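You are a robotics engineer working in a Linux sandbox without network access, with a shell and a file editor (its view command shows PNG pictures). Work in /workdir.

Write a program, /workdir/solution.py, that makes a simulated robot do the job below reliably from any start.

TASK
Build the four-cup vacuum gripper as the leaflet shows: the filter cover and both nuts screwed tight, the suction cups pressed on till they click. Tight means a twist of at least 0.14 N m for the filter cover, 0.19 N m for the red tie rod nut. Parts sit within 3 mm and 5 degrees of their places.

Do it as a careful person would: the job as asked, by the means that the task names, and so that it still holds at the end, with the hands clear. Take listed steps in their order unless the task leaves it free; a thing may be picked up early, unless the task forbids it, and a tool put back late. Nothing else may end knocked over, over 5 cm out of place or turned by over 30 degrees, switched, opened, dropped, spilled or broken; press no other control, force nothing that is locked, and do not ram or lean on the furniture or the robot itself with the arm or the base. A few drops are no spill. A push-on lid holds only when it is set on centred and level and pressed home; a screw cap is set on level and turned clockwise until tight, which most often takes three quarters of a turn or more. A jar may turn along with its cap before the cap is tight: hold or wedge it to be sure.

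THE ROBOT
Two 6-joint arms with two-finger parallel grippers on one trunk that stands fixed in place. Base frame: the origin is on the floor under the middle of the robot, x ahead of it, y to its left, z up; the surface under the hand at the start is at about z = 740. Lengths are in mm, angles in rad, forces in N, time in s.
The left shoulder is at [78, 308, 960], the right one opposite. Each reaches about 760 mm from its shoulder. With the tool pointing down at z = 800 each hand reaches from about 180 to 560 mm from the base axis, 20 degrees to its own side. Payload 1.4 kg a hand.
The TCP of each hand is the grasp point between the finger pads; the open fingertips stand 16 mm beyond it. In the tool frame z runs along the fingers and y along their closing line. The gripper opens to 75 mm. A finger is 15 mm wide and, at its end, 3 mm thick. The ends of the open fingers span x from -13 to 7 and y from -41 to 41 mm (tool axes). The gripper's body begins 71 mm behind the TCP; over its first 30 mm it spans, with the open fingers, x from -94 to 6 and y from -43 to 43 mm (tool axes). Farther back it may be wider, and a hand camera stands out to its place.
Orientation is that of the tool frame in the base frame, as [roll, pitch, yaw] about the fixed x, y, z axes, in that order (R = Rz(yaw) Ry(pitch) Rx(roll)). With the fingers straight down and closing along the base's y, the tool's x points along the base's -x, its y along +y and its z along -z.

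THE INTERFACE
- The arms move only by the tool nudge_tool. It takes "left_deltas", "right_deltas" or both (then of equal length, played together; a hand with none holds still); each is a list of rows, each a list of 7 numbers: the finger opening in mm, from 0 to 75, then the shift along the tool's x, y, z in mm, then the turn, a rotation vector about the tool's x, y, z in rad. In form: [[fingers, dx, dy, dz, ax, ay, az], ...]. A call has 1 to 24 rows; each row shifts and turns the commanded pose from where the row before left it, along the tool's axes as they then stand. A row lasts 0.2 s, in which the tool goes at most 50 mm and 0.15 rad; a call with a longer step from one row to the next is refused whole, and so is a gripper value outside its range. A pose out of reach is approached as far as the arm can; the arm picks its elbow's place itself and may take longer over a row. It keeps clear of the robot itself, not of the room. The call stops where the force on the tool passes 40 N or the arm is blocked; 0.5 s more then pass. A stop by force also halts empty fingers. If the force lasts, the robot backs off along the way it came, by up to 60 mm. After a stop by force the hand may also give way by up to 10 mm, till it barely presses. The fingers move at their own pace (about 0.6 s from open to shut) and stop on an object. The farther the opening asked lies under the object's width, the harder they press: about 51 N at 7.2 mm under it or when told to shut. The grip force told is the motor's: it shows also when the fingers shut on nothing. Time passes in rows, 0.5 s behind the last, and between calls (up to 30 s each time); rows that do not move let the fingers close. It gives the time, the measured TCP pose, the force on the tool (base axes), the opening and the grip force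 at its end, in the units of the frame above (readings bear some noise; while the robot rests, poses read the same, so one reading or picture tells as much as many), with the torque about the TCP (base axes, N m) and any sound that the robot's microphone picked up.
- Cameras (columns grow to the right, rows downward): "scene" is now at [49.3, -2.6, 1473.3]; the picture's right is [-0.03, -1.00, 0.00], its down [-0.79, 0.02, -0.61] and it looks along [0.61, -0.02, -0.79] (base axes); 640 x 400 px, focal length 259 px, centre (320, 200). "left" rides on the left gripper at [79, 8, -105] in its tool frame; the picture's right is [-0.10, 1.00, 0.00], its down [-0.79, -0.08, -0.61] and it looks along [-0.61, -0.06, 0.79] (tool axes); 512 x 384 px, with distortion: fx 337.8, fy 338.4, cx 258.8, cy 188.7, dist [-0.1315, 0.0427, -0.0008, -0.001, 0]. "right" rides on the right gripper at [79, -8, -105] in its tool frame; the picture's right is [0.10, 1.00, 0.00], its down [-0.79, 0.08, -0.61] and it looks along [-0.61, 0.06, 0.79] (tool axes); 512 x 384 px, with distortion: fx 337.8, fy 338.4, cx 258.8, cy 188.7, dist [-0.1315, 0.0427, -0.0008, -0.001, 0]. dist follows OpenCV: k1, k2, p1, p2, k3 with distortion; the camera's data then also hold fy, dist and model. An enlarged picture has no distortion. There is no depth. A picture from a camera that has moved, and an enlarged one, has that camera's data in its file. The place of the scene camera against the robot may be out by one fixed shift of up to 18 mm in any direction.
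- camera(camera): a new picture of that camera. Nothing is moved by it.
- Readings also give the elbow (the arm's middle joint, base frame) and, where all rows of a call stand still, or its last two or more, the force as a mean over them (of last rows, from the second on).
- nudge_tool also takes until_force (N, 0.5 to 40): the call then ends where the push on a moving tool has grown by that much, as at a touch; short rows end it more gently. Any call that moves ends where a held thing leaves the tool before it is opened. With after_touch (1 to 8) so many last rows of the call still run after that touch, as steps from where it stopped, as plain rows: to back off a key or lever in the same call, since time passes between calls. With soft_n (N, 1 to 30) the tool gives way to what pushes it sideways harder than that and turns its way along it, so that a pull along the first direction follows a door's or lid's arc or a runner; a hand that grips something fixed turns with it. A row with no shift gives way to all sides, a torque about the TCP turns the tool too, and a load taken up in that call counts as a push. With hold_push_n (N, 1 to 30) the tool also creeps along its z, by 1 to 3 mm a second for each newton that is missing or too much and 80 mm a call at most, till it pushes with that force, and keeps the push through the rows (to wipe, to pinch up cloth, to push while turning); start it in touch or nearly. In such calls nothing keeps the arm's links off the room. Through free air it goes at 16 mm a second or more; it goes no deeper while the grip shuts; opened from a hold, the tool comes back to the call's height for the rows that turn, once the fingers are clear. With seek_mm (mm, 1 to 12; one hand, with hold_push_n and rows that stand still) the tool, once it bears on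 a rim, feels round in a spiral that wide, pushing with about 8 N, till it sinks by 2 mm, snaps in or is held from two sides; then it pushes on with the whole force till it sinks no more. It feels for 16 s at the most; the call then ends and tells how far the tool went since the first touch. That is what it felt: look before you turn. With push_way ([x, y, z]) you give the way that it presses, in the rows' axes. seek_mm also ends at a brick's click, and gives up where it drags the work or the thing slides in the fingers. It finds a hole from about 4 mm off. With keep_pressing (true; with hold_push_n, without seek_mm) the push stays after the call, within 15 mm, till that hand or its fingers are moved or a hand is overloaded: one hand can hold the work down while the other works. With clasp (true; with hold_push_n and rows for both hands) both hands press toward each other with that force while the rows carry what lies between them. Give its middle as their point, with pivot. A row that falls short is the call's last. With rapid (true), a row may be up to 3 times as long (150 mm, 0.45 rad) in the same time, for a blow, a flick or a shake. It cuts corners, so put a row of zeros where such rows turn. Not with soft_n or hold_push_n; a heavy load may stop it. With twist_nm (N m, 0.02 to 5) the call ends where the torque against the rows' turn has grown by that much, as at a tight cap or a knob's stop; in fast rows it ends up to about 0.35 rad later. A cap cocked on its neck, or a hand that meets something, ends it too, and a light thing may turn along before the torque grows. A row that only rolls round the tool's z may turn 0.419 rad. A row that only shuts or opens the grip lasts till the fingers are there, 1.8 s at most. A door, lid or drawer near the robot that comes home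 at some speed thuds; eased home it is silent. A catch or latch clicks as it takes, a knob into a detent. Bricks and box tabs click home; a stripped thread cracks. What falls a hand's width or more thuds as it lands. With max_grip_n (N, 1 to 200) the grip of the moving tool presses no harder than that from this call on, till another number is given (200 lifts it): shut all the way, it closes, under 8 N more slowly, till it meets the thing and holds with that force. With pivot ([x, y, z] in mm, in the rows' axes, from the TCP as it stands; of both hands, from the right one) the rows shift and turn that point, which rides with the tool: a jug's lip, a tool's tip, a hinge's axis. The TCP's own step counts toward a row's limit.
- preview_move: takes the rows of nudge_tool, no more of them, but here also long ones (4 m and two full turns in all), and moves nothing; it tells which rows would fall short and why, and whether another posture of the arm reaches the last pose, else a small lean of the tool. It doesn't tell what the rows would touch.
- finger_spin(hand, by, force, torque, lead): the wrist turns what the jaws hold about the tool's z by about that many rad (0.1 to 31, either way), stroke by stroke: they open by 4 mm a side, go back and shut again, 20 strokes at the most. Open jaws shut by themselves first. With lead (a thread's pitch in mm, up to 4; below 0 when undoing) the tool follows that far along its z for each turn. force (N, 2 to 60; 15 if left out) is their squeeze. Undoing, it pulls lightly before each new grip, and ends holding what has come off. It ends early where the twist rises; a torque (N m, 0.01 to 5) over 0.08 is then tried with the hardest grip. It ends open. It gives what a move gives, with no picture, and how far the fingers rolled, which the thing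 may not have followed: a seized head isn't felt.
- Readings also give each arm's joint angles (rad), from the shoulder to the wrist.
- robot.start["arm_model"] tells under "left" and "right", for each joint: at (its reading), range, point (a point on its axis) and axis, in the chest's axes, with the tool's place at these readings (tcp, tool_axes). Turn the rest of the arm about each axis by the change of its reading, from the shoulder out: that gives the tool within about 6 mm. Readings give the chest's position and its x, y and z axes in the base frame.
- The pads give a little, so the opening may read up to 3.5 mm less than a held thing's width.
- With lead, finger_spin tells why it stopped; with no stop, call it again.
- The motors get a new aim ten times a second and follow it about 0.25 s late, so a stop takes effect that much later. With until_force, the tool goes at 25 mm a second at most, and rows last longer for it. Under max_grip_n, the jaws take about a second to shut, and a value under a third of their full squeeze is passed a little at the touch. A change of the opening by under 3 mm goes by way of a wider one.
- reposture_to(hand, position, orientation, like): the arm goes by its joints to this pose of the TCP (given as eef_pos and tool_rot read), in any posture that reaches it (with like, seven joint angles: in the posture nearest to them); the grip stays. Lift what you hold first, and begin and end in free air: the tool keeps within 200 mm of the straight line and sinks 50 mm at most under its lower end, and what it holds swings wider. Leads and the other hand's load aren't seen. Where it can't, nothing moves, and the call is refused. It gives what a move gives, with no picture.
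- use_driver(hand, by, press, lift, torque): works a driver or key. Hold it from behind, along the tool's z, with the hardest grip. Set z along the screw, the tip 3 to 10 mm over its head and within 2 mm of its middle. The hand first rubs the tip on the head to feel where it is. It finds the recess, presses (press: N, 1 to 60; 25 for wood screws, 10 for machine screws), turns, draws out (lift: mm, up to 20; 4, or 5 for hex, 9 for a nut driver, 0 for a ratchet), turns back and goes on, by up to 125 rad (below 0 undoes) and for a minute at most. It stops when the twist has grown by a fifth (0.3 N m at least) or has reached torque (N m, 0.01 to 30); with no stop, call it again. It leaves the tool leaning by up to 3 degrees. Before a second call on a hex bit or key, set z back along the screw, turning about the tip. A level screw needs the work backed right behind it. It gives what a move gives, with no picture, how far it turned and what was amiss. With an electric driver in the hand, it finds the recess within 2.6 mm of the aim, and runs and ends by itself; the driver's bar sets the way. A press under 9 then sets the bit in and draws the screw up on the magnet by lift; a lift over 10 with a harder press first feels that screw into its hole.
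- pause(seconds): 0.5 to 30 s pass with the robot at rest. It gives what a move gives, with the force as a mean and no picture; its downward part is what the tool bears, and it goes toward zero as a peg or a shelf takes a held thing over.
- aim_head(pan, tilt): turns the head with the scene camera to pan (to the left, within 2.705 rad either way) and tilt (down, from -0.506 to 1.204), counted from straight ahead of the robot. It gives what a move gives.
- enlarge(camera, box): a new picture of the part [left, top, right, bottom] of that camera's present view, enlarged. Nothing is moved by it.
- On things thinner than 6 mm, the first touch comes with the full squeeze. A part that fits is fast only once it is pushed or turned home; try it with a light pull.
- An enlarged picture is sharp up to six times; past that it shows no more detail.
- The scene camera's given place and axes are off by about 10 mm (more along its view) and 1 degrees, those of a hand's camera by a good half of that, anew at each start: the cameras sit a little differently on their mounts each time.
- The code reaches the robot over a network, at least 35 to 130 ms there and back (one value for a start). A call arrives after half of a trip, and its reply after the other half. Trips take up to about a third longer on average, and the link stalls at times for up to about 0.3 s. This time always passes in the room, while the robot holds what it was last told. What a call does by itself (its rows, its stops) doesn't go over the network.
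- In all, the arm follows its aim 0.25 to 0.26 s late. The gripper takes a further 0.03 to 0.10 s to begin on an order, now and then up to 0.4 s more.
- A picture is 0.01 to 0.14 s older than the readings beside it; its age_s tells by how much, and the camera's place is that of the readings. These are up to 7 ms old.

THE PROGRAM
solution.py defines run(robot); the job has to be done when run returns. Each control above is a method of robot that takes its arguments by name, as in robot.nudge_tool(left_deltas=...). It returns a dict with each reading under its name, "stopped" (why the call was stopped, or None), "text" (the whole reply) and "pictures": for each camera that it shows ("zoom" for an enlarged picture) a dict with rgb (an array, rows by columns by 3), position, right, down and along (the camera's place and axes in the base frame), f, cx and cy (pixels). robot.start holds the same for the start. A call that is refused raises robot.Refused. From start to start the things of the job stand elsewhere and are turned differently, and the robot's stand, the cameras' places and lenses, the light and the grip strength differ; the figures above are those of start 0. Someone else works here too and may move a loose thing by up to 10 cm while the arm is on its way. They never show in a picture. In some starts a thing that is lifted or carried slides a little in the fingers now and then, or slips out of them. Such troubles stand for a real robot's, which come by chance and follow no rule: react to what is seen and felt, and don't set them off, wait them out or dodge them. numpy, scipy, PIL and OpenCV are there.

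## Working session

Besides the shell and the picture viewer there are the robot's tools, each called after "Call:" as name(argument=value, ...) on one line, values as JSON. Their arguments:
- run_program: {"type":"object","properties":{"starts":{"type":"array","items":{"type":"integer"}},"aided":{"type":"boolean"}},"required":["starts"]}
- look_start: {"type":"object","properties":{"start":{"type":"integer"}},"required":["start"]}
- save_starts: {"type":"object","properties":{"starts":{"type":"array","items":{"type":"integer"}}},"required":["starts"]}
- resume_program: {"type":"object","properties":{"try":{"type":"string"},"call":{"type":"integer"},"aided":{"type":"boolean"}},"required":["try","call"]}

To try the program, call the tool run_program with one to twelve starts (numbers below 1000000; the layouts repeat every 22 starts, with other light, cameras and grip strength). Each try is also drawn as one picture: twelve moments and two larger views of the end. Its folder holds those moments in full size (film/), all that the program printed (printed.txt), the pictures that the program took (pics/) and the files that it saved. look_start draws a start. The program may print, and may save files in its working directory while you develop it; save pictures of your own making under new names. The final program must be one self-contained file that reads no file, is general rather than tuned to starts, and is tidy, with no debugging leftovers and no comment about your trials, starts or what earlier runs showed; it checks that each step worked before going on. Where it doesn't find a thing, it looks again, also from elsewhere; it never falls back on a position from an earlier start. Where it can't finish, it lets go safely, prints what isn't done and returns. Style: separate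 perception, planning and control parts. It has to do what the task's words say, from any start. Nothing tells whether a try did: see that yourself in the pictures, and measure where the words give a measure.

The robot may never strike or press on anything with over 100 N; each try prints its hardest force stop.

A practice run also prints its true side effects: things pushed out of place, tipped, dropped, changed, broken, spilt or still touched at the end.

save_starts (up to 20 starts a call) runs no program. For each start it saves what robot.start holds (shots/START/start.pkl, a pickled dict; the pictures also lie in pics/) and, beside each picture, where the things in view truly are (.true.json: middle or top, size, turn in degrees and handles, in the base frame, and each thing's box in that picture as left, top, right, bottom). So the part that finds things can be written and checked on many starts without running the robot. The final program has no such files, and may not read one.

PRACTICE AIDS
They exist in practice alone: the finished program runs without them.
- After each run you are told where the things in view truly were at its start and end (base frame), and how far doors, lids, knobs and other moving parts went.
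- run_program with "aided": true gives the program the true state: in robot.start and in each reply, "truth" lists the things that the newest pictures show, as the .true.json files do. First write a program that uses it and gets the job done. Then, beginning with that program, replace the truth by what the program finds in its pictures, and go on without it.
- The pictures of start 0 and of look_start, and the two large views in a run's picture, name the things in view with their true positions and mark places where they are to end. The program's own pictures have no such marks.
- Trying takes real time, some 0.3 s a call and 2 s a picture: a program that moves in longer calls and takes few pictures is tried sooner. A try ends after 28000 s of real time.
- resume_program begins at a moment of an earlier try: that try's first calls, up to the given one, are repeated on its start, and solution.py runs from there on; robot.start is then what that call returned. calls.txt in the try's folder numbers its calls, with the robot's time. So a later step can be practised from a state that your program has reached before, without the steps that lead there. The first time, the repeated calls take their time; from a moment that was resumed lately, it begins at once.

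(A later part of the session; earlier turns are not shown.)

```bash
cd /workdir && cat src/h_plan.py
```

```text
# ======================================================================================
# Planning: room for the hand, grips, transfers and routes
# ======================================================================================

MARGINS = (2, 4, 7, 11, 16)
TIP, SHANK, BODY = range(3)
PLAIN, OFF_MIDDLE, ASKEW = range(3)
HEADROOM = vec(1.5, 3, 4)
SPARE_OPENING, ROOM_COST = (7, 11, 17), (0.6, 0.2, 0.0)
LEANS, FINE_LEANS = np.arange(-42, 73, 6) * RAD, np.arange(-42, 73, 3) * RAD
SKEWS, CANTS = np.arange(-45, 46, 15) * RAD, (0, -15, 15, -22, 22)
DIRECTIONS = np.arange(24) * 15 * RAD
SLANT_STEP, LONGEST_RUN = 3 * RAD, 10
SLIDE_OPENING, CRAMPED = 60.0, 35.0
HOLE_TOP = {CARRIER: 17.5, KEEPER: 8.0}
EASY_SLANT = {FLANGE: math.inf, SPRING: 22 * RAD}
SITE_AREA = np.array([(x * sx, y * sy, 0.6) for x, y in ((165, 50), (50, 80)) for sx in (1, -1) for sy in (1, -1)])
DETOURS = [(290, 100, 0.3), (330, 20, 0.3), (250, 190, 0.3), (400, 150, 0.7)]
TRUNK_FRONT, TRUNK_SIDE, TRUNK_TOP = 175.0, 450.0, 860.0
TRAVEL_FLOOR, NO_LOAD = TABLE_Z + 68, np.zeros((0, 3))
HAND_BOXES = [((-96, -46, -101), (8, 46, -54)), ((-74, -30, -235), (-14, 30, -101)),
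              ((-14, -12, -124), (80, 12, -112)), ((73, -22, -132), (92, 22, -103)), ((92, -22, -132), (102, 22, -122))]


@functools.lru_cache(maxsize=None)
def body_cloud(spacing):
    return np.concatenate([box_surface(low, high, spacing) for low, high in HAND_BOXES])


@functools.lru_cache(maxsize=None)
def hand_cloud(opening):
    """Points on the hand in the tool frame, and for each whether it belongs to a TIP, a SHANK or the BODY.
    The hollow far edge of a finger counts as filled."""
    fingers = []
    for side in (-1, 1):
        sections = np.array(finger_sections(opening, side)[:3])
        sections[:, 2:, 0] = np.interp(sections[:, 2:, 2], (-48, FINGER[0][0]), (FINGER[-1][2], FINGER[0][2]))
        for a, b, count, across in ((*sections[:2], 7, 5), (*sections[1:], 5, 9)):
            for near_inner, near_outer, far_outer, far_inner in np.linspace(a, b, count):
                fingers += [np.linspace(near_inner, far_inner, across), np.linspace(near_outer, far_outer, across)]
    fingers, body = np.concatenate(fingers), body_cloud(14)
    return np.r_[fingers, body], np.r_[np.where(fingers[:, 2] > -1, TIP, SHANK), np.full(len(body), BODY)]


def motor_cloud(hand, R, p, q):
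    """For a stack of tool poses, points on the underside of the motor that stands out from the wrist."""
    swing, pitch = -SIDE[hand] * q[:, 0], q[:, 1:4].sum(1) - math.pi
    along = np.c_[np.cos(swing) * np.cos(pitch), np.sin(swing) * np.cos(pitch), -np.sin(pitch)]
    middles = (R @ (-TOOL_OFFSET, 0, -TOOL_LENGTH) + p)[:, None] + vec(40, 75)[:, None] * along[:, None]
    shell = np.array([(0, 0, -34)] + [27 * heading(a) - 22 * UP for a in DIRECTIONS[::4]])
    return (middles[:, :, None] + shell).reshape(len(q), -1, 3)


def clears_trunk(hand, q):
    """For a stack of joint readings, whether the robot would let its hand go there; it keeps it well off its own body."""
    R, p = tool_poses(hand, q)
    points = hand_cloud(75)[0] @ R.transpose(0, 2, 1) + p[:, None]
    return ~np.all(np.abs(points) < (TRUNK_FRONT, TRUNK_SIDE, TRUNK_TOP), axis=-1).any(1)


class Relief:
    """The height of all that stands around, as seen from above, widened by each of the margins."""

    LOW, CELLS = vec(-400, -950), (1300, 1900)

    def __init__(self, things, pieces=()):
        pieces = list(pieces) + [thing.pose(piece) for thing in things for piece in thing.shape.pieces]
        self.layers = np.zeros((len(MARGINS), *self.CELLS), np.int16)
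        for piece in sorted(pieces, key=lambda corners: corners[:, 2].max()):
            hull = cv2.convexHull(np.round(16 * (piece[:, :2] - self.LOW)[:, ::-1]).astype(np.int32))
            height = round(10 * (piece[:, 2].max() - TABLE_Z))
            for layer, margin in zip(self.layers, MARGINS):
                cv2.fillConvexPoly(layer, hull, height, shift=4)
                cv2.polylines(layer, [hull], True, height, 2 * margin - 1, shift=4)

    def above(self, points, layer):
        """How high points are over what stands under them."""
        cells = np.clip(points[..., :2] - self.LOW + 0.5, 0, np.subtract(self.CELLS, 1)).astype(int)
        return points[..., 2] - TABLE_Z - self.layers[layer, cells[..., 0], cells[..., 1]] / 10

    def clearance(self, hand, R, p, q, opening, room):
        """For a stack of tool poses, by how much the hand could sink with margins to spare; room is 0, 1 or 2."""
        points, level = hand_cloud(round(opening))
        hand_gap = self.above(points @ R.transpose(0, 2, 1) + p[:, None], level + room) - HEADROOM[level]
        return np.minimum(hand_gap.min(1), self.above(motor_cloud(hand, R, p, q), -1).min(1) - HEADROOM[BODY])


@functools.lru_cache(maxsize=None)
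def own_relief(kind):
    thing = Thing(kind, Pose(None, (500, 0, TABLE_Z)))
    return thing.pose, Relief([thing])


def clears_itself(thing, R, p):
    """For a stack of tool poses, whether the body of the hand stays off the long thing that it holds."""
    pose, relief = own_relief(thing.kind)
    return relief.above((pose * thing.pose.inv())(body_cloud(9) @ R.transpose(0, 2, 1) + p[:, None]), 1).min(1) > 1


class Grip:
    """A tool pose at which a hand can take or leave a resting thing. Grips of the same channel whose slants
    are equal hold the thing in the same way; the slant is the angle between the fingers and its axis. An arm is shaky
    where its elbow is nearly straight."""

    def __init__(self, thing, hand, hold, pose, opening, cost, shakiness):
        self.thing, self.hand, self.channel, self.pose, self.opening = thing, hand, (hand, hold.channel), pose, opening
        self.cost, self.shakiness = cost + 0.8 * shakiness, shakiness
        self.slant = slant_of(pose.R.T @ thing.pose.axis)
        self.place = hold.place or thing.kind.grip_place(self.slant)


def slant_of(axis_in_tool):
    return math.atan2(-axis_in_tool[0], -axis_in_tool[2])


class Hold:
    """A way to hold a resting thing with the tool upright: the x of the fingers on the thing, their direction, the skew
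    and the cant by which they turn and tilt the thing as they close, and the place that they grip if it is a shallow one."""

    def __init__(self, channel, x, direction, skew=0.0, place=None, cant=0.0):
        self.channel, self.x, self.place = channel, x, place
        self.R, self.off_square = rot_z(direction + skew) @ rot_x(cant), abs(skew) + abs(cant)

    def cost(self, lean):
        shallow = 0.3 + 8 * lean ** 2 if self.place else 0.0
        return min((self.x / 30) ** 2, abs(self.x) / 40) + 2 * self.off_square + 0.5 * lean ** 2 + shallow


def holds_of(thing, daring):
    """The ways to hold a resting thing: PLAIN ones, those OFF_MIDDLE too, or even ASKEW."""
    def across(offsets):
        return [Hold(offset, sense * offset, thing.pose.yaw + (1 - sense) * math.pi / 2) for offset in offsets for sense in (1, -1)]

    if thing.kind is FLANGE:
        return across(range(-20, 21, 10)) + [Hold(f'neck {k % 12}', 0, thing.pose.yaw + turn, place=FLANGE_NECK)
                                                    for k, turn in enumerate(DIRECTIONS) if abs(math.sin(turn)) > 0.4]
    if not thing.kind.round:
        return across(range(-60, 61, 20) if daring else (-20, 0, 20))
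    if thing.lying:
        return [Hold(0, 0, azimuth(thing.pose.axis) + turn, skew) for turn in (0, math.pi) for skew in (SKEWS if daring == ASKEW else [0.0])]
    if daring != ASKEW:
        return [Hold(0, 0, direction) for direction in DIRECTIONS]
    return [Hold(0, 0, direction * RAD, cant=cant * RAD) for cant in CANTS for direction in range(0, 360, 10 if cant else 5)]


def other_way_round(thing):
    return thing.at(thing.pose * Pose(rot_y(math.pi), thing.kind.height * UP))


class Drag:
    """A level stroke of the shut fingers, set into an end hole of a bar or on top of a round part, and the stages by which that trails them."""

    PUSH = 2.5

    def __init__(self, thing, end, stroke):
        self.end, self.stroke, self.stages = end, stroke, [thing]
        for step in [stroke / 8] * 8:
            pose = self.stages[-1].pose
            head, tail = pose((end, 0, 0)), pose((-0.6 * end, 0, 0))
            turn = azimuth(head + step - tail) - azimuth(head - tail) if end else 0.0
            self.stages.append(thing.at(pose.turned_about(rot_z(turn), head).shifted(step)))

    def point_on(self, thing):
        return vec(*thing.middle[:2], thing.top) if thing.kind.round else thing.pose((self.end, 0, HOLE_TOP[thing.kind]))


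class Topple:
    """As Drag, for a stroke across a fallen bar, at some place along it, that tips it over."""

    PUSH = 0.0

    def __init__(self, bar, end, direction):
        self.end, self.stroke = end, 65 * direction
        self.stages = [bar, bar.at(bar.kind.upright(bar.middle + 36 * direction - 16 * UP, bar.pose.yaw))]

    def point_on(self, bar):
        return vec(*(bar.middle + self.end * bar.pose.R[:, 0] - 28 * unit(self.stroke))[:2], bar.top - 6)


class Planner:
    """Answers questions of reach and room for the table as it stands. Only the hands that have been calibrated do any work."""

    def __init__(self, world, models, things):
        wall = world.table.frame(list(itertools.product((-1200, 1200), (-world.table.half - 5, -2000), (1000,))))
        trunk = np.array(list(itertools.product((-60, 150), (-420, 420), (905,))))
        kept_free = [] if world.site is None else [world.site(SITE_AREA)]
        self.world, self.models, self.things = world, models, things
        self.hands = [hand for hand, model in models.items() if model.sightings]
        self.relief = Relief(things, [wall, trunk] + kept_free)

    def without(self, *things):
        left = [thing for thing in self.things if thing not in things]
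        return self if len(left) == len(self.things) else Planner(self.world, self.models, left)

    def grips(self, thing, most_rise, lift=60.0, leans=LEANS, daring=PLAIN, overreach=0.0):
        """All grips on a resting thing from which the hand can rise by `lift`. It may have to stay higher
        than it should, by `most_rise` at the most."""
        tilt = np.eye(3) if thing.kind.round else turn_onto(UP, thing.pose.axis)
        holds = holds_of(thing, daring)
        leaning = np.array([tool_axes(0, lean) for lean in leans])
        R = np.concatenate([tilt @ hold.R @ leaning for hold in holds])
        holds, awkward = zip(*[(hold, hold.cost(lean)) for hold in holds for lean in leans])
        x, skews, heights, widths = np.transpose([(hold.x, hold.off_square, *(hold.place or thing.kind.grip_place(slant_of(axis))))
                                                  for hold, axis in zip(holds, thing.pose.axis @ R)])
        widths = np.round(widths / np.cos(skews) + 20 * np.tan(skews), 1)
        p = thing.pose(np.c_[x, 0 * x, heights]) - R @ PAD
        found = []
        for hand in self.hands:
            q, lifted = (self.models[hand].rough_joints(R, p + height * UP) for height in (0, lift))
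            slack = np.minimum(joint_slack(q), joint_slack(lifted) + overreach)
            for width in set(widths):
                near = np.flatnonzero((slack > (0.02 if daring == ASKEW else 0.07)) & (widths == width))
                if len(near):
                    near = near[clears_trunk(hand, q[near]) & (thing.kind.round or clears_itself(thing, R[near], p[near]))]
                if not len(near):
                    continue
                openings = np.minimum(width + np.array(SPARE_OPENING), 75)
                rises = np.array([np.maximum(0, -self.relief.clearance(hand, R[near], p[near], q[near], opening, room))
                                  for room, opening in enumerate(openings)])
                costs = np.where(rises <= most_rise, np.array(ROOM_COST)[:, None] + 0.3 * rises / most_rise, np.inf)
                for k, room, cost, rise in zip(near, costs.argmin(0), costs.min(0), rises.T):
                    if np.isfinite(cost):
                        cost += awkward[k] + 0.5 * ramp(slack[k], 0.4, 0.05) + self.bad_luck(hand, R[k], p[k])
                        found.append(Grip(thing, hand, holds[k], Pose(R[k], p[k] + rise[room] * UP), openings[room], cost, ramp(q[k, 2], 1.0, 0.5)))
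        return found

    def bad_luck(self, hand, R, p):
        """The extra cost of a grip that is like those with which a step has failed."""
        return 0.8 * sum(grip.hand == hand and norm(grip.pose.p - p) < 25 and np.trace(grip.pose.R.T @ R) > 2.85
                         for grip in self.world.failed_grips)

    def rise(self, hand, pose, opening):
        """How much higher than at this pose the hand has to stay."""
        q, lifted = (self.models[hand].joints(pose.shifted(height * UP)) for height in (0, 45))
        if min(joint_slack(q), joint_slack(lifted)) < -0.05 or not clears_trunk(hand, q[None])[0]:
            return math.inf
        return max(0.0, -self.relief.clearance(hand, pose.R[None], pose.p[None], q[None], opening, 0)[0])

    def turning_ranges(self, thing):
        """For each hand, an unbroken run of upright grips on a seated screw part, in clockwise order. If all are short,
        a joint may reach its limit as the hand rises."""
        count, ranges = len(DIRECTIONS), {}
        for overreach in (0.0, 0.15):
            found = self.grips(thing, 2.0, 40.0, [0.0], overreach=overreach)
            for hand in SIDE:
                grips = {round(azimuth(-grip.pose.R[:, 0]) / DIRECTIONS[1]) % count: grip for grip in found if grip.hand == hand}
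                runs = [list(itertools.takewhile(bool, (grips.get((first - k) % count) for k in range(count)))) for first in grips]
                run = max(runs, key=len, default=[])
                ranges[hand] = run[max(0, len(run) - LONGEST_RUN) // 2:][:LONGEST_RUN]
            if max(map(len, ranges.values())) > 4:
                break
        return ranges

    def free_turn(self, grip):
        """How far a hand can turn clockwise from an upright grip."""
        def is_free(angle):
            return self.rise(grip.hand, grip.pose.turned_about(rot_z(-angle), grip.thing.pose.p), grip.opening) < 4

        return max(itertools.takewhile(is_free, DIRECTIONS[3:LONGEST_RUN]), default=DIRECTIONS[2])

    def seating_goals(self, seated, depth=0.0):
        """The grips with which a part can be put in its place, each with its cost and its tolerated tilt."""
        if seated.kind.torque:
            return [(run[0], 4 / (len(run) - 1), SLANT_STEP) for run in self.turning_ranges(seated).values() if len(run) >= 4]
        return [(grip, grip.cost + grip.shakiness + (grip.slant / EASY_SLANT.get(seated.kind, 30 * RAD)) ** 2, SLANT_STEP)
                for grip in self.grips(seated, seated.kind.free_fall, depth + 45)]

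    def resting_goals(self, kind):
        """As seating_goals, for putting a part down anywhere out of the way."""
        return [(grip, grip.cost + stopover_cost(stop), tolerated_tilt(stop))
< truncated lines 273-339 >
...other in (other for other in gaps if gaps[other] < 180):
                removals = [[other], [part for part in gaps if gaps[part] <= gaps[other]]] * (thing is not world.assembly)
                frees = sum(bool(self.without(thing, *removal).taking_grips(thing, ASKEW)) for removal in removals)
                pairs.append((gaps[other] - 100 * frees, other))
        for cost, other in sorted(pairs, key=lambda pair: pair[0]):
            planner = self if other.kind.round else self.without(other)
            if cost < 80 and planner.transfer([other], planner.resting_goals(other.kind)):
                return other
        return None

    def transfer(self, things, goals):
        """The first leg of the cheapest way to bring one of the things to one of the goals, by way of
        stopovers if need be: its cost, the thing, the grip that takes it and the grip that leaves it; or None."""
        def takes(daring):
            return [(thing, grip) for thing in things for grip in self.taking_grips(thing, daring)]

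        plain = takes(PLAIN)
        best = cheapest_leg(plain, goals)
        if not goals or best and best[0] < 1.3 + min(goal[1] for goal in goals):
            return best
        rests, leaves = self.resting_goals(things[0].kind), goals
        for _ in range(3):
            onward, remaining = onward_costs(leaves), collections.defaultdict(lambda: math.inf)
            for grip, _, _ in rests:
                remaining[grip.thing] = min(remaining[grip.thing], grip.cost + onward(grip)[0])
            leaves = goals + [(grip, cost + remaining[grip.thing], tilt) for grip, cost, tilt in rests]
        return cheapest_leg(plain, leaves) or cheapest_leg(takes(ASKEW), leaves)

    def drag(self, thing):
        """The first stroke of the best way, of one or two, to pull a thing within easy reach: the drag, the hand, and
        its pose at the start; or None."""
        @functools.lru_cache(maxsize=None)
        def start_of(drag):
            return min((start for hand in self.hands for start in self.drag_starts(drag, hand)), key=lambda start: start[0], default=None)

        def cost(way):
            return max(remoteness(way[-1].stages[-1]), 520) + sum(15 + norm(drag.stroke) / 10 for drag in way)

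        if thing.fallen:
            return self.topple(thing)
        ways = [[first] for first in self.free_drags(thing)]
        ways += [[first, second] for first, in ways if not thing.kind.round for second in self.free_drags(first.stages[-1])]
        for way in sorted(ways, key=cost):
            if cost(way) < remoteness(thing) and all(map(start_of, way)):
                return (way[0], *start_of(way[0])[1:])
        return None

    def topple(self, bar):
        """As drag, for tipping a fallen bar toward its foot."""
        sides = [-bar.pose.axis] if bar.lying else [bar.pose.R[:, 1], -bar.pose.R[:, 1]]
        pushes = [Topple(bar, end, unit(side * (1, 1, 0))) for side in sides for end in (0, -20, 20, -60, 60)]
        starts = [(cost + abs(push.end) / 20 + 2 * (not self.has_room(push.stages[-1])), push, hand, pose)
                  for push in pushes for hand in self.hands for cost, _, pose in self.drag_starts(push, hand)]
        return min(starts, key=lambda start: start[0])[1:] if starts else None

    def free_drags(self, thing):
        """The drags in which a thing trails behind the fingers, stays on the table and meets nothing."""
        def is_free(drag):
            points = np.array([outline_of(stage)[::3] for stage in drag.stages[1:]])
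            return self.world.table.holds(points, 10).all() and self.relief.above(points, -1 if thing.kind.round else 0).min() > -3

        ends = [0.0] if thing.kind.round else STATIONS[2:]
        return filter(is_free, (Drag(thing, end, length * heading(direction)) for end in ends for direction in DIRECTIONS
                                for length in (70, 120, 170, 220) if end * thing.pose.R[:, 0] @ heading(direction) > -25))

    def drag_starts(self, drag, hand):
        """The tool poses, with their cost and the hand, from which a drag can be carried out. A corner of the fingertips
        goes into a hole; on a round part they lie flat, which reaches farther."""
        rolls = (-math.pi / 2, math.pi / 2) if drag.stages[0].kind.round else (0.0,)
        directions, leans, rolls = np.transpose(list(itertools.product(DIRECTIONS, LEANS, rolls)))
        R = np.array([tool_axes(direction, lean) @ rot_z(roll) for direction, lean, roll in zip(directions, leans, rolls)])
        lowest = FINGERTIP - np.sign(R[:, 2].round(3)) * FINGERTIP_HALF
        p = drag.point_on(drag.stages[0]) - np.einsum('kij,kj->ki', R, lowest)
        fine, slack = np.arange(len(R)), np.full(len(R), math.inf)
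        for share, lift in itertools.product(np.linspace(0, 1, 6), (3, 60)):
            moved = p[fine] + share * drag.stroke + lift * UP
            q = self.models[hand].rough_joints(R[fine], moved)
            slack[fine] = np.minimum(slack[fine], joint_slack(q))
            near = slack[fine] > 0.05
            if not near.any():
                return []
            fine = fine[near][clears_trunk(hand, q[near]) & (self.relief.clearance(hand, R[fine][near], moved[near], q[near], 0, 0) > 0)]
        return [(abs(abs(leans[k]) - 0.5) + ramp(slack[k], 0.4, 0.05), hand, Pose(R[k], p[k])) for k in fine]

    def slide(self, goals):
        """For the first of some poses to which the assembly can be slid over the bare table: that pose, the hand, and its pose in
        the frame of the flange; or None. The fingers hold the carrier once that is on, and the block of the flange before."""
        assembly, others = self.world.assembly, self.without(self.world.assembly)
        height = CARRIER_SLOT.at[2] + CARRIER.grip[0] if CARRIER_SLOT in self.world.filled else FLANGE.grip[0]
        holds = [Pose(tool_axes(turn, lean), (x, 0, height)) * Pose(None, -PAD)
                 for lean in sorted(LEANS, key=abs) for x in (0, -20, 20) for turn in (0, math.pi)]
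        holds = [(hand, hold) for hold in holds for hand in self.hands if self.rise(hand, assembly.pose * hold, SLIDE_OPENING) < 1]
        for goal in goals:
            way = [assembly.pose.nudged(share * assembly.pose.twist_to(goal)) for share in np.linspace(0.15, 1, 9)]
            underside = np.array([pose(assembly_underside()) for pose in way])
            if not self.world.table.holds(goal(footprint(FLANGE)), 3).all() or others.relief.above(underside, 0).min() < 0:
                continue
            for hand, hold in holds:
                if all(joint_slack(self.models[hand].joints(pose * hold)) > 0.1 and others.rise(hand, pose * hold, SLIDE_OPENING) < 1
                       for pose in [assembly.pose] + way[::4]):
                    return goal, hand, hold
        return None

    def retreat(self, part):
        """As slide, for bringing the assembly well away from a part that lies close to it."""
        start, outline = self.world.assembly.pose, outline_of(part)

        def cost(goal):
            return 0.3 * norm(goal.p - start.p) - min(gap_to_assembly(outline, goal), 60) + 10 * awkwardness(self.screw_reaches(goal))

        goals = [start.shifted(length * heading(direction)) for length in (40, 60, 80, 100, 130) for direction in DIRECTIONS]
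        return self.slide(sorted((goal for goal in goals if gap_to_assembly(outline, goal) > CRAMPED + 10), key=cost))

    def screw_reaches(self, flange):
        """How far the three threads of a flange at some pose are from the shoulders, the nearer one first."""
        threads = flange([(-ROD_X, 0, 0), (0, 0, 0), (ROD_X, 0, 0)])
        return np.sort([reach_of(hand, self.models[hand].place.inv()(threads)) for hand in self.hands], axis=0)

    def ladder(self, hand, q):
        """Readings that lift the tool step by step: straight up, then drawing it in, and at last from the shoulder alone."""
        model, rungs = self.models[hand], [q]
        pose = model.tool(q)
        inward = unit((shoulder(hand) - pose.p) * (1, 1, 0))
        for lift in range(30, 271, 30):
            tries = [model.joints(pose.shifted(lift * UP + back * inward)) for back in range(0, max(1, lift - 50), 15)]
            rungs += [q for q in tries if joint_slack(q) > 0][:1]
        while len(rungs) < 8:
            rungs.append(rungs[-1] - (0, 0.08, 0, 0, 0, 0))
        return rungs

    def is_clear(self, hand, start, end, opening, load, gap=12):
        """Whether the hand and the points of its load stay well clear on a straight line of the joints."""
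        q = np.linspace(start, end, 2 + int(np.abs(end - start).max() / 0.04))
        R, p = self.models[hand].rough_tools(q)
        points = np.r_[hand_cloud(round(opening))[0], load] @ R.transpose(0, 2, 1) + p[:, None]
        points = np.concatenate([points, motor_cloud(hand, R, p, q)], axis=1)
        return points[..., 2].min() > TRAVEL_FLOOR and self.relief.above(points, -1).min() > gap and clears_trunk(hand, q).all()

    def route(self, hand, start, end, opening, load, detour=True):
        """Corners, as joint readings, of a way up from one place, across and down to another; or None."""
        def is_clear(a, b):
            return self.is_clear(hand, a, b, opening, load)

        up, down = self.ladder(hand, start), self.ladder(hand, end)
        clear_up, clear_down = ([k for k, q in enumerate(rungs) if is_clear(q, q)] for rungs in (up, down))
        for i, j in sorted(itertools.product(clear_up, clear_down), key=sum):
            if is_clear(up[i], down[j]):
                return [up[1:i + 1], [down[j]], down[:j][::-1]]
        swings = -SIDE[hand] * vec((start[0] + end[0]) / 2, start[0], end[0])
        for swing, (reach, height, lean) in itertools.product(swings, DETOURS * detour):
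            via = self.models[hand].joints(Pose(tool_axes(swing, lean), shoulder(hand) + reach * heading(swing) + height * UP))
            out = self.route(hand, start, via, opening, load, False)
            back = out and self.route(hand, via, end, opening, load, False)
            if back:
                return out + back
        return None


def outline_of(thing):
    """Points that cover a thing as seen from above."""
    return thing.pose(np.concatenate(thing.shape.pieces) if thing.kind.round else footprint(thing.kind))


def assembly_underside():
    """Points a little over the foot of the flange and under the carrier, in the frame of the flange."""
    return np.r_[footprint(FLANGE) + 2 * UP, footprint(CARRIER) + CARRIER_SLOT.at - 4 * UP]


def gap_to_assembly(outline, pose):
    """How far some points are, as seen from above, from the finished assembly at a pose."""
    local = np.abs(pose.inv()(outline)[:, :2])
    return min(np.linalg.norm(np.maximum(local - (135, 24), 0), axis=1).min(), np.hypot(*local.T).min() - 45)


def remoteness(thing):
    """The distance of a thing from the nearer shoulder, and more for a bar that lies crosswise."""
    sights = [(thing.middle - shoulder(hand)) * (1, 1, 0) for hand in SIDE]
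    return min(norm(sight) + (0 if thing.kind.round else 170 * (unit(sight) @ thing.pose.R[:, 1]) ** 2) for sight in sights)


def stopover_cost(thing):
    return 1.0 + (0.5 if thing.lying else thing.kind.topple_cost)


def tolerated_tilt(thing):
    """How far from its resting pose a part may be tilted as it is let go."""
    return 27 * RAD if thing.lying else thing.kind.steadiness


def onward_costs(leaves):
    """From (grip, cost, tolerated tilt) of the ways to leave a part, a function that gives the cost of the
    best of them, and its grip, for a part that has been taken with some grip."""
    table, turn = {}, round(2 * math.pi / SLANT_STEP)
    for grip, cost, tolerance in leaves:
        most = round(tolerance / SLANT_STEP)
        for off in range(-most, most + 1):
            key = grip.channel, (round(grip.slant / SLANT_STEP) + off) % turn
            total = cost + 0.6 * (off / max(most, 1)) ** 2
            if total < table.get(key, (math.inf,))[0]:
                table[key] = total, grip
    return lambda grip: table.get((grip.channel, round(grip.slant / SLANT_STEP) % turn), (math.inf, None))


def cheapest_leg(takes, leaves):
    onward = onward_costs(leaves)
    legs = [(grip.cost + onward(grip)[0], thing, grip, onward(grip)[1]) for thing, grip in takes if onward(grip)[1]]
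    return min(legs, key=lambda leg: leg[0], default=None)


def awkwardness(reaches):
    return np.sum(ramp(reaches[0], 400, 445) + ramp(reaches[0], 310, 270) + np.maximum(0, reaches[-1] - 440) / 160)


def building_sites(world, models):
    """Poses of the flange at which the arms can screw on it, each with its cost and the loose parts that are in its way."""
    fixed, handy, sites = Planner(world, models, world.boards + [world.leaflet]), [], []
    sides = [shoulder(hand)[1] for hand in fixed.hands]
    for spot, turn in itertools.product(world.table.grid(10), np.arange(-30, 31, 10) * RAD):
        outward = azimuth(spot - (SHOULDER_X, np.clip(spot[1], min(sides), max(sides)), 0))
        pose = Pose(rot_z(outward + math.pi / 2 + turn), spot)
        reaches = fixed.screw_reaches(pose)
        if reaches.min() > 270 and reaches[0].max() < 445:
            handy.append((awkwardness(reaches) + abs(turn) / (60 * RAD), Thing(FLANGE, pose)))
    outlines = [outline_of(part) for part in world.loose]
    for cost, flange in itertools.islice((site for site in sorted(handy, key=lambda site: site[0]) if fixed.has_room(site[1])), 1500):
        gaps = [gap_to_assembly(outline, flange.pose) for outline in outlines]
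        cost += sum((1.5 + part.kind.topple_cost + 3 * (not part.kind.round)) if gap < 28 else 0.8 * ramp(gap, 80, 28)
                    for part, gap in zip(world.loose, gaps))
        cost += sum(ramp(world.table.frame.inv()(flange.pose((end, 0, 0)))[0], 70, 0) for end in STATIONS[2:])
        sites.append((cost, flange, [part for part, gap in zip(world.loose, gaps) if gap < 28]))
    return sites


def viewpoints(planner, hand, landmarks, count):
    """Joint readings, as unlike each other as can be, at which the hand's camera looks at one of the landmarks."""
    model, gaze, found = planner.models[hand], unit((-0.45, 0, 0.9)), []
    for landmark, direction, lean, distance in itertools.product(landmarks, DIRECTIONS, (-0.4, -0.1, 0.2, 0.5), (280, 340)):
        R = tool_axes(direction, lean)
        pose = Pose(R, landmark - R @ (distance * gaze + model.mount.p))
        q = model.joints(pose)
        if joint_slack(q) > 0.15 and pose.p[2] > TABLE_Z + 130 and planner.is_clear(hand, q, q, 75, NO_LOAD, 40):
            found.append(q)
    found = np.array(found).reshape(-1, 6)
    weighted, chosen = found * (2, 1, 1, 1, 1.5, 0.6), []
    apart = -np.linalg.norm(weighted - weighted.mean(0), axis=1)
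    for k in range(min(count, len(found))):
        chosen.append(apart.argmax())
        apart = np.linalg.norm(weighted[:, None] - weighted[chosen], axis=2).min(1)
    return found[chosen]
```

```bash
cd /workdir && sed -n 270,342p src/h_plan.py
```

```text
    def resting_goals(self, kind):
        """As seating_goals, for putting a part down anywhere out of the way."""
        return [(grip, grip.cost + stopover_cost(stop), tolerated_tilt(stop))
                for stop in self.stopovers(kind) for grip in self.grips(stop, kind.grip_play, daring=OFF_MIDDLE)]

    def free_spots(self, radius):
        """Spots on the bare table, well apart and within easy reach, that have the most room around them."""
        x, y = np.mgrid[0:Relief.CELLS[0]:5, 0:Relief.CELLS[1]:5]
        ground = np.dstack([x + Relief.LOW[0], y + Relief.LOW[1], np.full(x.shape, TABLE_Z)])
        room = 5 * cv2.distanceTransform((self.relief.layers[0, ::5, ::5] == 0).astype(np.uint8), cv2.DIST_L2, 5)
        worth = np.where(self.world.table.holds(ground, radius + 25) & (room > radius + 8), np.minimum(room, 110), -np.inf)
        reach = {hand: reach_of(hand, ground) for hand in self.hands}
        spots = []
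        for hands in [list(reach)] * 3 + [[hand] for hand in reach] * 2:
            score = worth - sum(np.maximum(0, np.abs(reach[hand] - 350) - 80) for hand in hands)
            if np.isfinite(score.max()):
                spots.append(ground[np.unravel_index(score.argmax(), score.shape)])
                worth[np.linalg.norm(ground - spots[-1], axis=-1) < 70] = -np.inf
        return spots

    def stopovers(self, kind):
        """The places and poses in which a part might be set down for a new grip."""
        if kind.round:
            return [Thing(kind, pose) for spot in self.free_spots(kind.height / 2 + 10)
                    for pose in [kind.upright(spot)] + [kind.lying(spot, yaw) for yaw in DIRECTIONS[::2]]]
        spots = [sorted(self.world.table.grid(35), key=lambda spot: abs(reach_of(hand, spot) - 350)) for hand in self.hands]
        return [thing for yaw in DIRECTIONS[:12] for ranked in spots for thing in itertools.islice(
            filter(self.has_room, (Thing(kind, kind.upright(spot, yaw)) for spot in ranked[:250])), 1)]

    def has_room(self, thing):
        """Whether a long thing would rest on the bare table with some room around it."""
        points = thing.pose(footprint(thing.kind))
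        return self.world.table.holds(points, 8).all() and self.relief.above(points, 3).min() > -0.5

    def taking_grips(self, thing, daring=PLAIN):
        ways = [thing, other_way_round(thing)] if thing.lying and thing.kind.reversible else [thing]
        play, leans = (thing.kind.grip_play + 1.5, FINE_LEANS) if daring else (thing.kind.grip_play, LEANS)
        planner = self.without(thing)
        return [grip for way in ways if not way.fallen for grip in planner.grips(way, play, 60.0, leans, daring)]

    def grip_like(self, grip, thing):
        """The grip on a thing that has been seen anew that comes closest to an earlier one, or None."""
        for daring in (PLAIN, ASKEW):
            alike = [(norm(other.pose.twist_to(grip.pose)[3:]) + 0.1 * other.cost, other) for other in self.taking_grips(thing, daring)
                     if other.channel == grip.channel and abs(wrap(other.slant - grip.slant)) < 4 * RAD
                     and norm(other.pose.twist_to(grip.pose)[3:]) < 0.3]
            if alike:
                return min(alike, key=lambda pair: pair[0])[1]
        return None

    def leaving_pose(self, load, grip):
        """The tool pose that sets a load down like the thing of a grip, and how much higher the hand has to stay."""
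        righting = rotvec(turn_onto((grip.pose * load.pose).axis, grip.thing.pose.axis))
        ground = grip.thing.pose(load.shape.extremes)[:, 2].min()
        for share in (1.0, 0.6, 0.3, 0.0):
            pose = Pose(rot(share * righting) @ grip.pose.R, grip.pose.p)
            rest = load.at(pose * load.pose)
            pose = pose.shifted((grip.thing.middle - rest.middle) * (1, 1, 0) + (ground - rest.pose(load.shape.extremes)[:, 2].min()) * UP)
            rise = self.rise(grip.hand, pose, grip.opening)
            if rise < 2.0:
                break
        return (pose, rise) if rise < 15 else (grip.pose, 3.0)

    def hindrance(self, things):
        """A part that can be set aside and stands close to one of the things; best one whose removal frees it,
        if need be along with that of the closer ones."""
        world, pairs = self.world, []
        for thing in things:
            gaps = {other: cdist(outline_of(thing)[:, :2], outline_of(other)[:, :2]).min() for other in world.loose if other is not thing}
            for other in (other for other in gaps if gaps[other] < 180):
                removals = [[other], [part for part in gaps if gaps[part] <= gaps[other]]] * (thing is not world.assembly)
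                frees = sum(bool(self.without(thing, *removal).taking_grips(thing, ASKEW)) for removal in removals)
                pairs.append((gaps[other] - 100 * frees, other))
```

```bash
cd /workdir && cat src/j_job.py
```

```text
# ======================================================================================
# Control: getting ready, and handling the parts
# ======================================================================================

HOVER, FAR_REACH = 40.0, 665.0
SEARCH_POINTS = [(x, y, 0) for x in (410, 240, 70) for y in (-330, -110, 110, -550, 330, 550)]
SCAN_SWINGS, BOARD_REACH = {'left': (-1.2, 1.2), 'right': (1.2, -0.6)}, 570


class Handler:
    """Looks at the table, and takes and leaves things with either arm."""

    def __init__(self, robot):
        self.rig, self.grips_in_use, self.setbacks = Rig(robot), [], 0
        self.world = World(self.rig.facing)
        self.arms = {hand: Arm(self.rig, hand) for hand in SIDE}
        self.models = {hand: arm.model for hand, arm in self.arms.items()}

    def planner(self, *without):
        return Planner(self.world, self.models, self.world.things(*without))

    def go(self, arm, q):
        """Brings an arm to some joint readings by a way that is clear, with the other arm out of that way."""
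        for other in self.arms.values():
            if other is not arm:
                self.park(other)
        self.travel(arm, q)

    def travel(self, arm, q):
        load = arm.load.pose(box_surface(*arm.load.shape.box_corners[[0, -1]], 15)) if arm.load else NO_LOAD
        legs = self.planner().route(arm.hand, arm.q, q, max(arm.opening, arm.width), load)
        if legs is None:
            raise Setback('no clear way for the arm was found')
        stopped = arm.travel([corner for leg in legs if leg for corner in leg + leg[-1:]], 0.7 if arm.load else 1.0)
        if stopped:
            raise Setback(f'the arm was stopped on its way: {stopped}')

    def park(self, arm):
        if self.world.table is None:
            arm.travel([arm.parking])
        elif not arm.parked:
            self.travel(arm, arm.parking)

    def survey(self):
        """Finds everything on the table anew."""
        for arm in self.arms.values():
            self.park(arm)
        pose, boxes = self.rig.face_table()
        in_view = [arm for arm in self.arms.values() if SIDE[arm.hand] * self.rig.facing > 0]
        self.world.read(self.scan_around(*in_view, pose, boxes) if in_view else self.rig.scan(boxes), pose)
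        overview(self, self.world.view)  #dev

    def scan_around(self, arm, pose, boxes):
        """Scans the table past an arm that cannot leave the picture, by swinging it to one side and then to the other."""
        pictures, limbs = [], []
        for swing in np.add(SCAN_SWINGS[arm.hand], self.rig.facing):
            arm.travel([arm.raised(swing), arm.raised(swing, 520, 90, 0.7)])
            pictures.append(self.rig.scan(boxes))
            limbs.append(View(pictures[-1], pose).project([frame.p for frame in arm_frames(arm.hand, arm.q)]))
            arm.travel([arm.raised(swing)])
        self.park(arm)
        return merge(*pictures, limbs)

    def search(self, kind):
        """Looks for a part of which none is known: from the head, then through the hands' cameras round the assembly and all over the table."""
        self.survey()
        hands, ends = self.planner().hands, self.world.assembly.pose([(-ROD_X, 0, 0), (ROD_X, 0, 0)])
        tours = [(hand, ends, 4) for hand in hands]
        tours += [(min(hands, key=lambda hand: reach_of(hand, point)), [point], 1) for point in self.world.table.frame(SEARCH_POINTS)]
        for arm, q in ((self.arms[hand], q) for hand, landmarks, count in tours for q in viewpoints(self.planner(), hand, landmarks, count)):
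            if self.world.parts(kind):
                return
            arm.opening = 75.0
            self.go(arm, q)
            view = self.take_bearing(arm)
            self.world.add_round_parts(view, 1.0)
            shot(self, arm, view, self.world.bodies(), [], 'search')  #dev
        if not self.world.parts(kind):
            raise Setback(f'no {kind.name} is to be seen')

    def get_ready(self):
        """Finds the things on the table, and by the large ones where the hands truly are. An arm that is far from both boards stays parked."""
        world = self.world = self.world if self.setbacks % 2 else World(self.rig.facing)
        self.survey()
        before = world.boards + [world.assembly]
        near = {hand: [board.pose.p for board in world.boards if reach_of(hand, board.pose.p) < BOARD_REACH] for hand in SIDE}
        for hand in filter(near.get, SIDE):
            self.calibrate(self.arms[hand], near[hand])
        self.survey()
        for old, new in zip(before, world.boards + [world.assembly]):
            if norm(old.middle - new.middle) > 4 or abs(math.sin(old.pose.yaw - new.pose.yaw)) > 0.04:
                raise Setback(f'the {old.kind.name} has been moved')

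    def calibrate(self, arm, boards):
        """Learns where a hand and its camera truly are, from views of the flange and of the boards at some points."""
        flange = self.world.assembly.pose.p
        arm.model.forget()
        arm.opening = 75.0
        for landmarks in [[flange]] + [[(flange + board) / 2, board] for board in boards]:
            for q in viewpoints(self.planner(), arm.hand, landmarks, 5):
                self.go(arm, q)
                if not arm.model.seat_weight.any():
                    self.find_fingers(arm)
                self.take_bearing(arm)
        say('calibrated', len(arm.model.sightings), np.array([norm(m) for m in arm.model.misfits()]))  #dev
        if len(arm.model.sightings) < 5 or not arm.model.seat_weight.any():
            raise Setback(f'the {arm.hand} camera does not recognise the table')

    def find_fingers(self, arm):
        shots = []
        for opening in (20.0, 75.0):
            arm.grip(opening)
            shots.append((arm.look().picture, arm.width))
        seat, information, support = locate_fingers(shots[::-1], arm.model.mount)
        if support > 0.7:
            arm.model.learn_seat(seat, information)

    def take_bearing(self, arm):
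        """Improves the model of an arm from what its camera sees now, and gives that view."""
        world, view = self.world, arm.look()
        if not arm.model.sightings:
            arm.balance = table_balance(view, world.ahead(TABLE_POINTS))
            view = View(view.picture, view.pose, arm.balance, view.screens)
        fit = locate_camera(view, world.bodies(world.leaflet), [world.leaflet.body], len(arm.model.sightings) < 5)
        if fit.support > 0.62:
            arm.model.learn(arm.q, view.pose, fit.information)
        view.pose = arm.model.camera(arm.q)
        return view

    def sight(self, arm, thing):
        """A thing at the pose where the hand's camera finds it, close to where it was thought to be."""
        view = arm.look(thing.pose(thing.shape.box_corners), 256)
        sighting = sight_part(view, thing, self.world)
        shot(self, arm, view, [sighting.thing.body], self.world.bodies(thing), 'sight')  #dev
        say('sight', thing.kind.name, round(sighting.fit.support, 2), round(float(sighting.share), 2), tw(thing.pose, sighting.thing.pose), versus(sighting.thing))  #dev
        if sighting.fit.support + min(sighting.share, 0.22) < (0.42 if thing.kind.round else 0.57) and sighting.fit.support < 0.5:
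            self.world.doubt(thing)
            raise Setback(f'the {thing.kind.name} is not where it was')
        return self.world.replace(thing, sighting.thing)

    def find_assembly(self, arm, view=None):
        """Brings the pose of the assembly up to date with what a hand's camera sees."""
        assembly, view = self.world.assembly, view or arm.look()
        others = self.world.bodies(assembly) + ([arm.held.body] if arm.load else [])
        fit = sight_assembly(view, assembly, others)
        shot(self, arm, view, [(assembly.shape, fit.motion * assembly.pose)], others, 'assembly')  #dev
        say('assembly', round(fit.support, 2), fit.count, tw(assembly.pose, fit.motion * assembly.pose), versus(assembly.at(fit.motion * assembly.pose)))  #dev
        if fit.support < 0.42:
            raise Setback('the flange is not where it was')
        self.world.replace(assembly, assembly.at(fit.motion * assembly.pose))
        return fit.motion * assembly.pose

    def take(self, thing, grip):
        """Picks a thing up with the grip that comes closest to the planned one, unless a close look calls for a new plan."""
        arm, kind = self.arms[grip.hand], thing.kind
        arm.opening = grip.opening
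        self.go(arm, arm.joints(grip.pose.shifted(HOVER * UP)))
        thing = self.sight(arm, thing)
        grip = self.planner(thing).grip_like(grip, thing)
        if grip is None:
            return False
        arm.opening = grip.opening
        clear = max(6.0, thing.top + 3 - grip.pose(FINGERTIP)[2]) if kind.round else 6.0
        arm.descend(grip.pose, (clear + 6, clear, 0))
        say('at grip', tw(arm.pose, grip.pose))  #dev
        arm.grip(0.0, max_grip_n=kind.squeeze)
        arm.load, arm.hold = pinched(grip.thing.at(arm.pose.inv() * grip.thing.pose), grip.place), grip
        self.world.remove(thing)
        if abs(arm.width - grip.place[1]) > 4:
            say('width', arm.width, grip.place[1])  #dev
            self.let_go(arm, grip.opening)
            raise Setback(f'the fingers missed the {kind.name}')
        arm.move(arm.pose.shifted(HOVER * UP), 7, -kind.weight)
        self.inspect(arm)
        return True

    def check_hold(self, arm):
        if arm.width < arm.hold.place[1] - 8:
            kind, arm.load = arm.load.kind, None
            raise Setback(f'the {kind.name} has slipped out of the fingers')

    def inspect(self, arm):
        """Finds how the load lies in the fingers; tells whether it was recognised, less strictly with each setback."""
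        held = arm.held
        view = arm.look(held.pose(held.shape.box_corners), 170)
        self.check_hold(arm)
        pose, support = sight_load(view, held, arm.pose, self.world.bodies())
        arm.load = held.at(arm.pose.inv() * pose)
        shot(self, arm, view, [arm.held.body], [], 'load')  #dev
        pad = Pose(None, arm.hold.place[0] * UP)  #dev
        say('load', round(support, 2), tw(arm.pose.inv() * held.pose * pad, arm.load.pose * pad), 'at', (arm.load.pose * pad).p, arm.width, versus(arm.held))  #dev
        return support > held.kind.clearness * (1 - 0.12 * self.setbacks)

    def let_go(self, arm, opening, rise=HOVER):
        arm.grip(min(75.0, opening))
        arm.load = None
        arm.move(arm.pose.shifted(rise * UP), 8, 0.0)

    def put_down(self, arm, grip):
        """Leaves the load on the table, as near to the resting pose of the planned grip as the hand allows."""
        self.go(arm, arm.joints(grip.pose.shifted(25 * UP)))
        self.inspect(arm)
        pose, rise = self.planner().leaving_pose(arm.load, grip)
        say('put down', rise)  #dev
        arm.descend(pose.shifted(max(0.0, rise - 1.5) * UP), (11, 5))
        arm.move(pose.shifted((-2 if rise < 1.5 else rise - 1.5) * UP))
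        arm.relax()
        rest = arm.held
        self.let_go(arm, grip.opening)
        return self.sight(arm, self.world.add(settled(rest, grip.thing)))

    def fetch(self, things, goals_of):
        """Takes one of some things of a kind, by way of stopovers if need be, with a grip that suits one of
        the goals that a planner is asked for. Gives the arm and the grip of that goal."""
        world, kind = self.world, things[0].kind
        for _ in range(12):
            if not things:
                raise Setback(f'the {kind.name} is no longer to be seen')
            planner = self.planner(*things * (not kind.round))
            goals = goals_of(planner)
            leg, nearest = planner.transfer(things, goals), min(things, key=remoteness)
            drag = goals and self.is_too_far(nearest, leg, goals) and planner.without(nearest).drag(nearest)
            if drag:
                things = self.pull_closer(nearest, *drag)
                continue
            if leg is None:
                things = self.make_room(things, bool(goals))
                continue
            _, thing, taking, leaving = leg
            arm, last = self.arms[taking.hand], any(leaving is goal[0] for goal in goals)
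            self.grips_in_use = [taking, leaving]
            say('PLAN', kind.name, thing.middle, desc(taking), '>', desc(leaving), round(leg[0], 1), 'final' if last else 'stop')  #dev
            if not self.take(thing, taking):
                things = [world.assembly if kind is FLANGE else world.loose[-1]]
            elif last:
                return arm, leaving
            else:
                things = [self.put_down(arm, leaving)]
        raise Setback(f'the {kind.name} could not be brought into the right grip')

    def is_too_far(self, thing, leg, goals):
        """Whether a thing is better drawn closer than taken with the best leg that was found, or after making room for it."""
        if not thing.kind.round:
            return thing.kind in HOLE_TOP and (leg is None or leg[0] > 3.2)
        if remoteness(thing) < FAR_REACH:
            return False
        leg = leg or self.planner(*self.world.loose).transfer([thing], goals)
        return leg is None or leg[0] > 6 - self.setbacks

    def pull_closer(self, thing, drag, hand, start):
        """Draws a thing over the table with the shut fingers, unless a close look calls for a new plan; gives the parts of its kind as they then lie."""
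        arm = self.arms[hand]
        say('PLAN', 'DRAG', thing.middle, hand, drag.end, drag.stroke, start.axis, drag.stages[-1].middle, round(drag.stages[-1].pose.yaw / RAD), 0, 'drag')  #dev
        arm.opening = 50.0
        self.go(arm, arm.joints(start.shifted(HOVER * UP)))
        seen = self.sight(arm, thing)
        alike = seen.pose.axis @ thing.pose.axis
        if (abs(alike) if thing.kind.reversible else alike) < 0.9:
            return self.world.parts(thing.kind)
        start = start.shifted(drag.point_on(seen) - drag.point_on(thing))
        self.world.forget(seen)
        arm.grip(0.0, max_grip_n=20.0)
        arm.descend(start, (15, 6))
        arm.move(start.shifted(-3 * UP), push=drag.PUSH)
        arm.move(start.shifted(drag.stroke - 3 * UP), 8, onward=True)
        arm.relax()
        arm.move(arm.pose.shifted(HOVER * UP))
        self.world.loose.append(drag.stages[-1])
        self.survey()
        return self.world.parts(thing.kind)

    def set_aside(self, thing):
        self.put_down(*self.fetch([thing], lambda planner: planner.resting_goals(thing.kind)))

    def make_room(self, things, seat_is_free):
        """Sets aside a part that keeps the hand from some things or from the assembly, or else slides the assembly away from
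        one of the things or back to its site. Gives the things as they then lie."""
        world, planner = self.world, self.planner()
        if not seat_is_free and self.restore_site():
            return world.parts(things[0].kind)
        hindrance = planner.hindrance(things if seat_is_free else [world.assembly])
        say('HINDRANCE', hindrance and (hindrance.kind.name, hindrance.middle))  #dev
        if hindrance:
            self.set_aside(hindrance)
            return things
        for thing in (thing for thing in things if thing is not world.assembly):
            slide = gap_to_assembly(outline_of(thing), world.assembly.pose) < CRAMPED and planner.retreat(thing)
            if slide:
                self.slide_assembly(*slide)
                return world.parts(thing.kind)
            if thing.kind.round and thing not in world.seen_close:
                world.doubt(thing)
        raise Setback(f'no way was found to handle the {things[0].kind.name}')

    def slide_assembly(self, goal, hand, hold):
        """Slides the assembly over the table to a pose, and looks at the table again."""
        arm, world = self.arms[hand], self.world
        say('PLAN', 'SLIDE', tw(world.assembly.pose, goal), hand, hold.p, round(slant_of(hold.R.T @ UP) / RAD), 0, 'slide')  #dev
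        arm.opening = SLIDE_OPENING
        self.go(arm, arm.joints((world.assembly.pose * hold).shifted(HOVER * UP)))
        arm.descend(self.find_assembly(arm) * hold, (12, 6, 0))
        arm.grip(0.0, max_grip_n=45.0)
        arm.move(goal * hold, 4)
        say('slid', tw(goal * hold, arm.pose), arm.read('wrist_force'), arm.width)  #dev
        arm.relax()
        world.add(world.assembly.at(arm.pose * hold.inv()))
        self.let_go(arm, SLIDE_OPENING)
        self.survey()

    def restore_site(self):
        """If the assembly has left its site, clears that and slides it back; tells whether it has."""
        world = self.world
        if not world.filled or norm(world.assembly.pose.p - world.site.p) < 25:
            return False
        for part in [part for part in world.loose if gap_to_assembly(outline_of(part), world.site) < CRAMPED]:
            if part in world.loose:
                self.set_aside(part)
        slide = self.planner().slide([world.site])
        if slide is None:
            raise Setback('the assembly cannot be brought back to its site')
        self.slide_assembly(*slide)
        return True

    def free_hands(self):
        """Puts down whatever a hand still holds."""
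        for arm in self.arms.values():
            if arm.load:
                arm.grip(0.0)
                if arm.width < arm.hold.place[1] - 8:
                    arm.load = None
                else:
                    self.grips_in_use = [onward_costs(self.planner().resting_goals(arm.load.kind))(arm.hold)[1] or arm.hold]
                    self.put_down(arm, *self.grips_in_use)


def pinched(load, place):
    """A load as the closing fingers leave it: midway between them and square to their pads."""
    if not load.kind.round and place != FLANGE_NECK:
        point, across = load.pose((load.pose.inv()(PAD)[0], 0, place[0])), load.pose.R[:, 1]
        turn = turn_onto(across, vec(0, math.copysign(1, across[1]), 0))
    else:
        point, turn = load.pose(place[0] * UP), turn_onto(load.pose.axis, load.pose.axis * (1, 0, 1))
    return load.at(load.pose.turned_about(turn, point).shifted((0, -point[1], 0)))


def settled(thing, planned):
    """A thing that has been let go near a planned resting pose, as it comes to rest."""
    pose = Pose(turn_onto(thing.pose.axis, planned.pose.axis) @ thing.pose.R, planned.pose.p)
    return thing.at(pose.shifted((thing.middle - pose(thing.shape.middle)) * (1, 1, 0)))
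```

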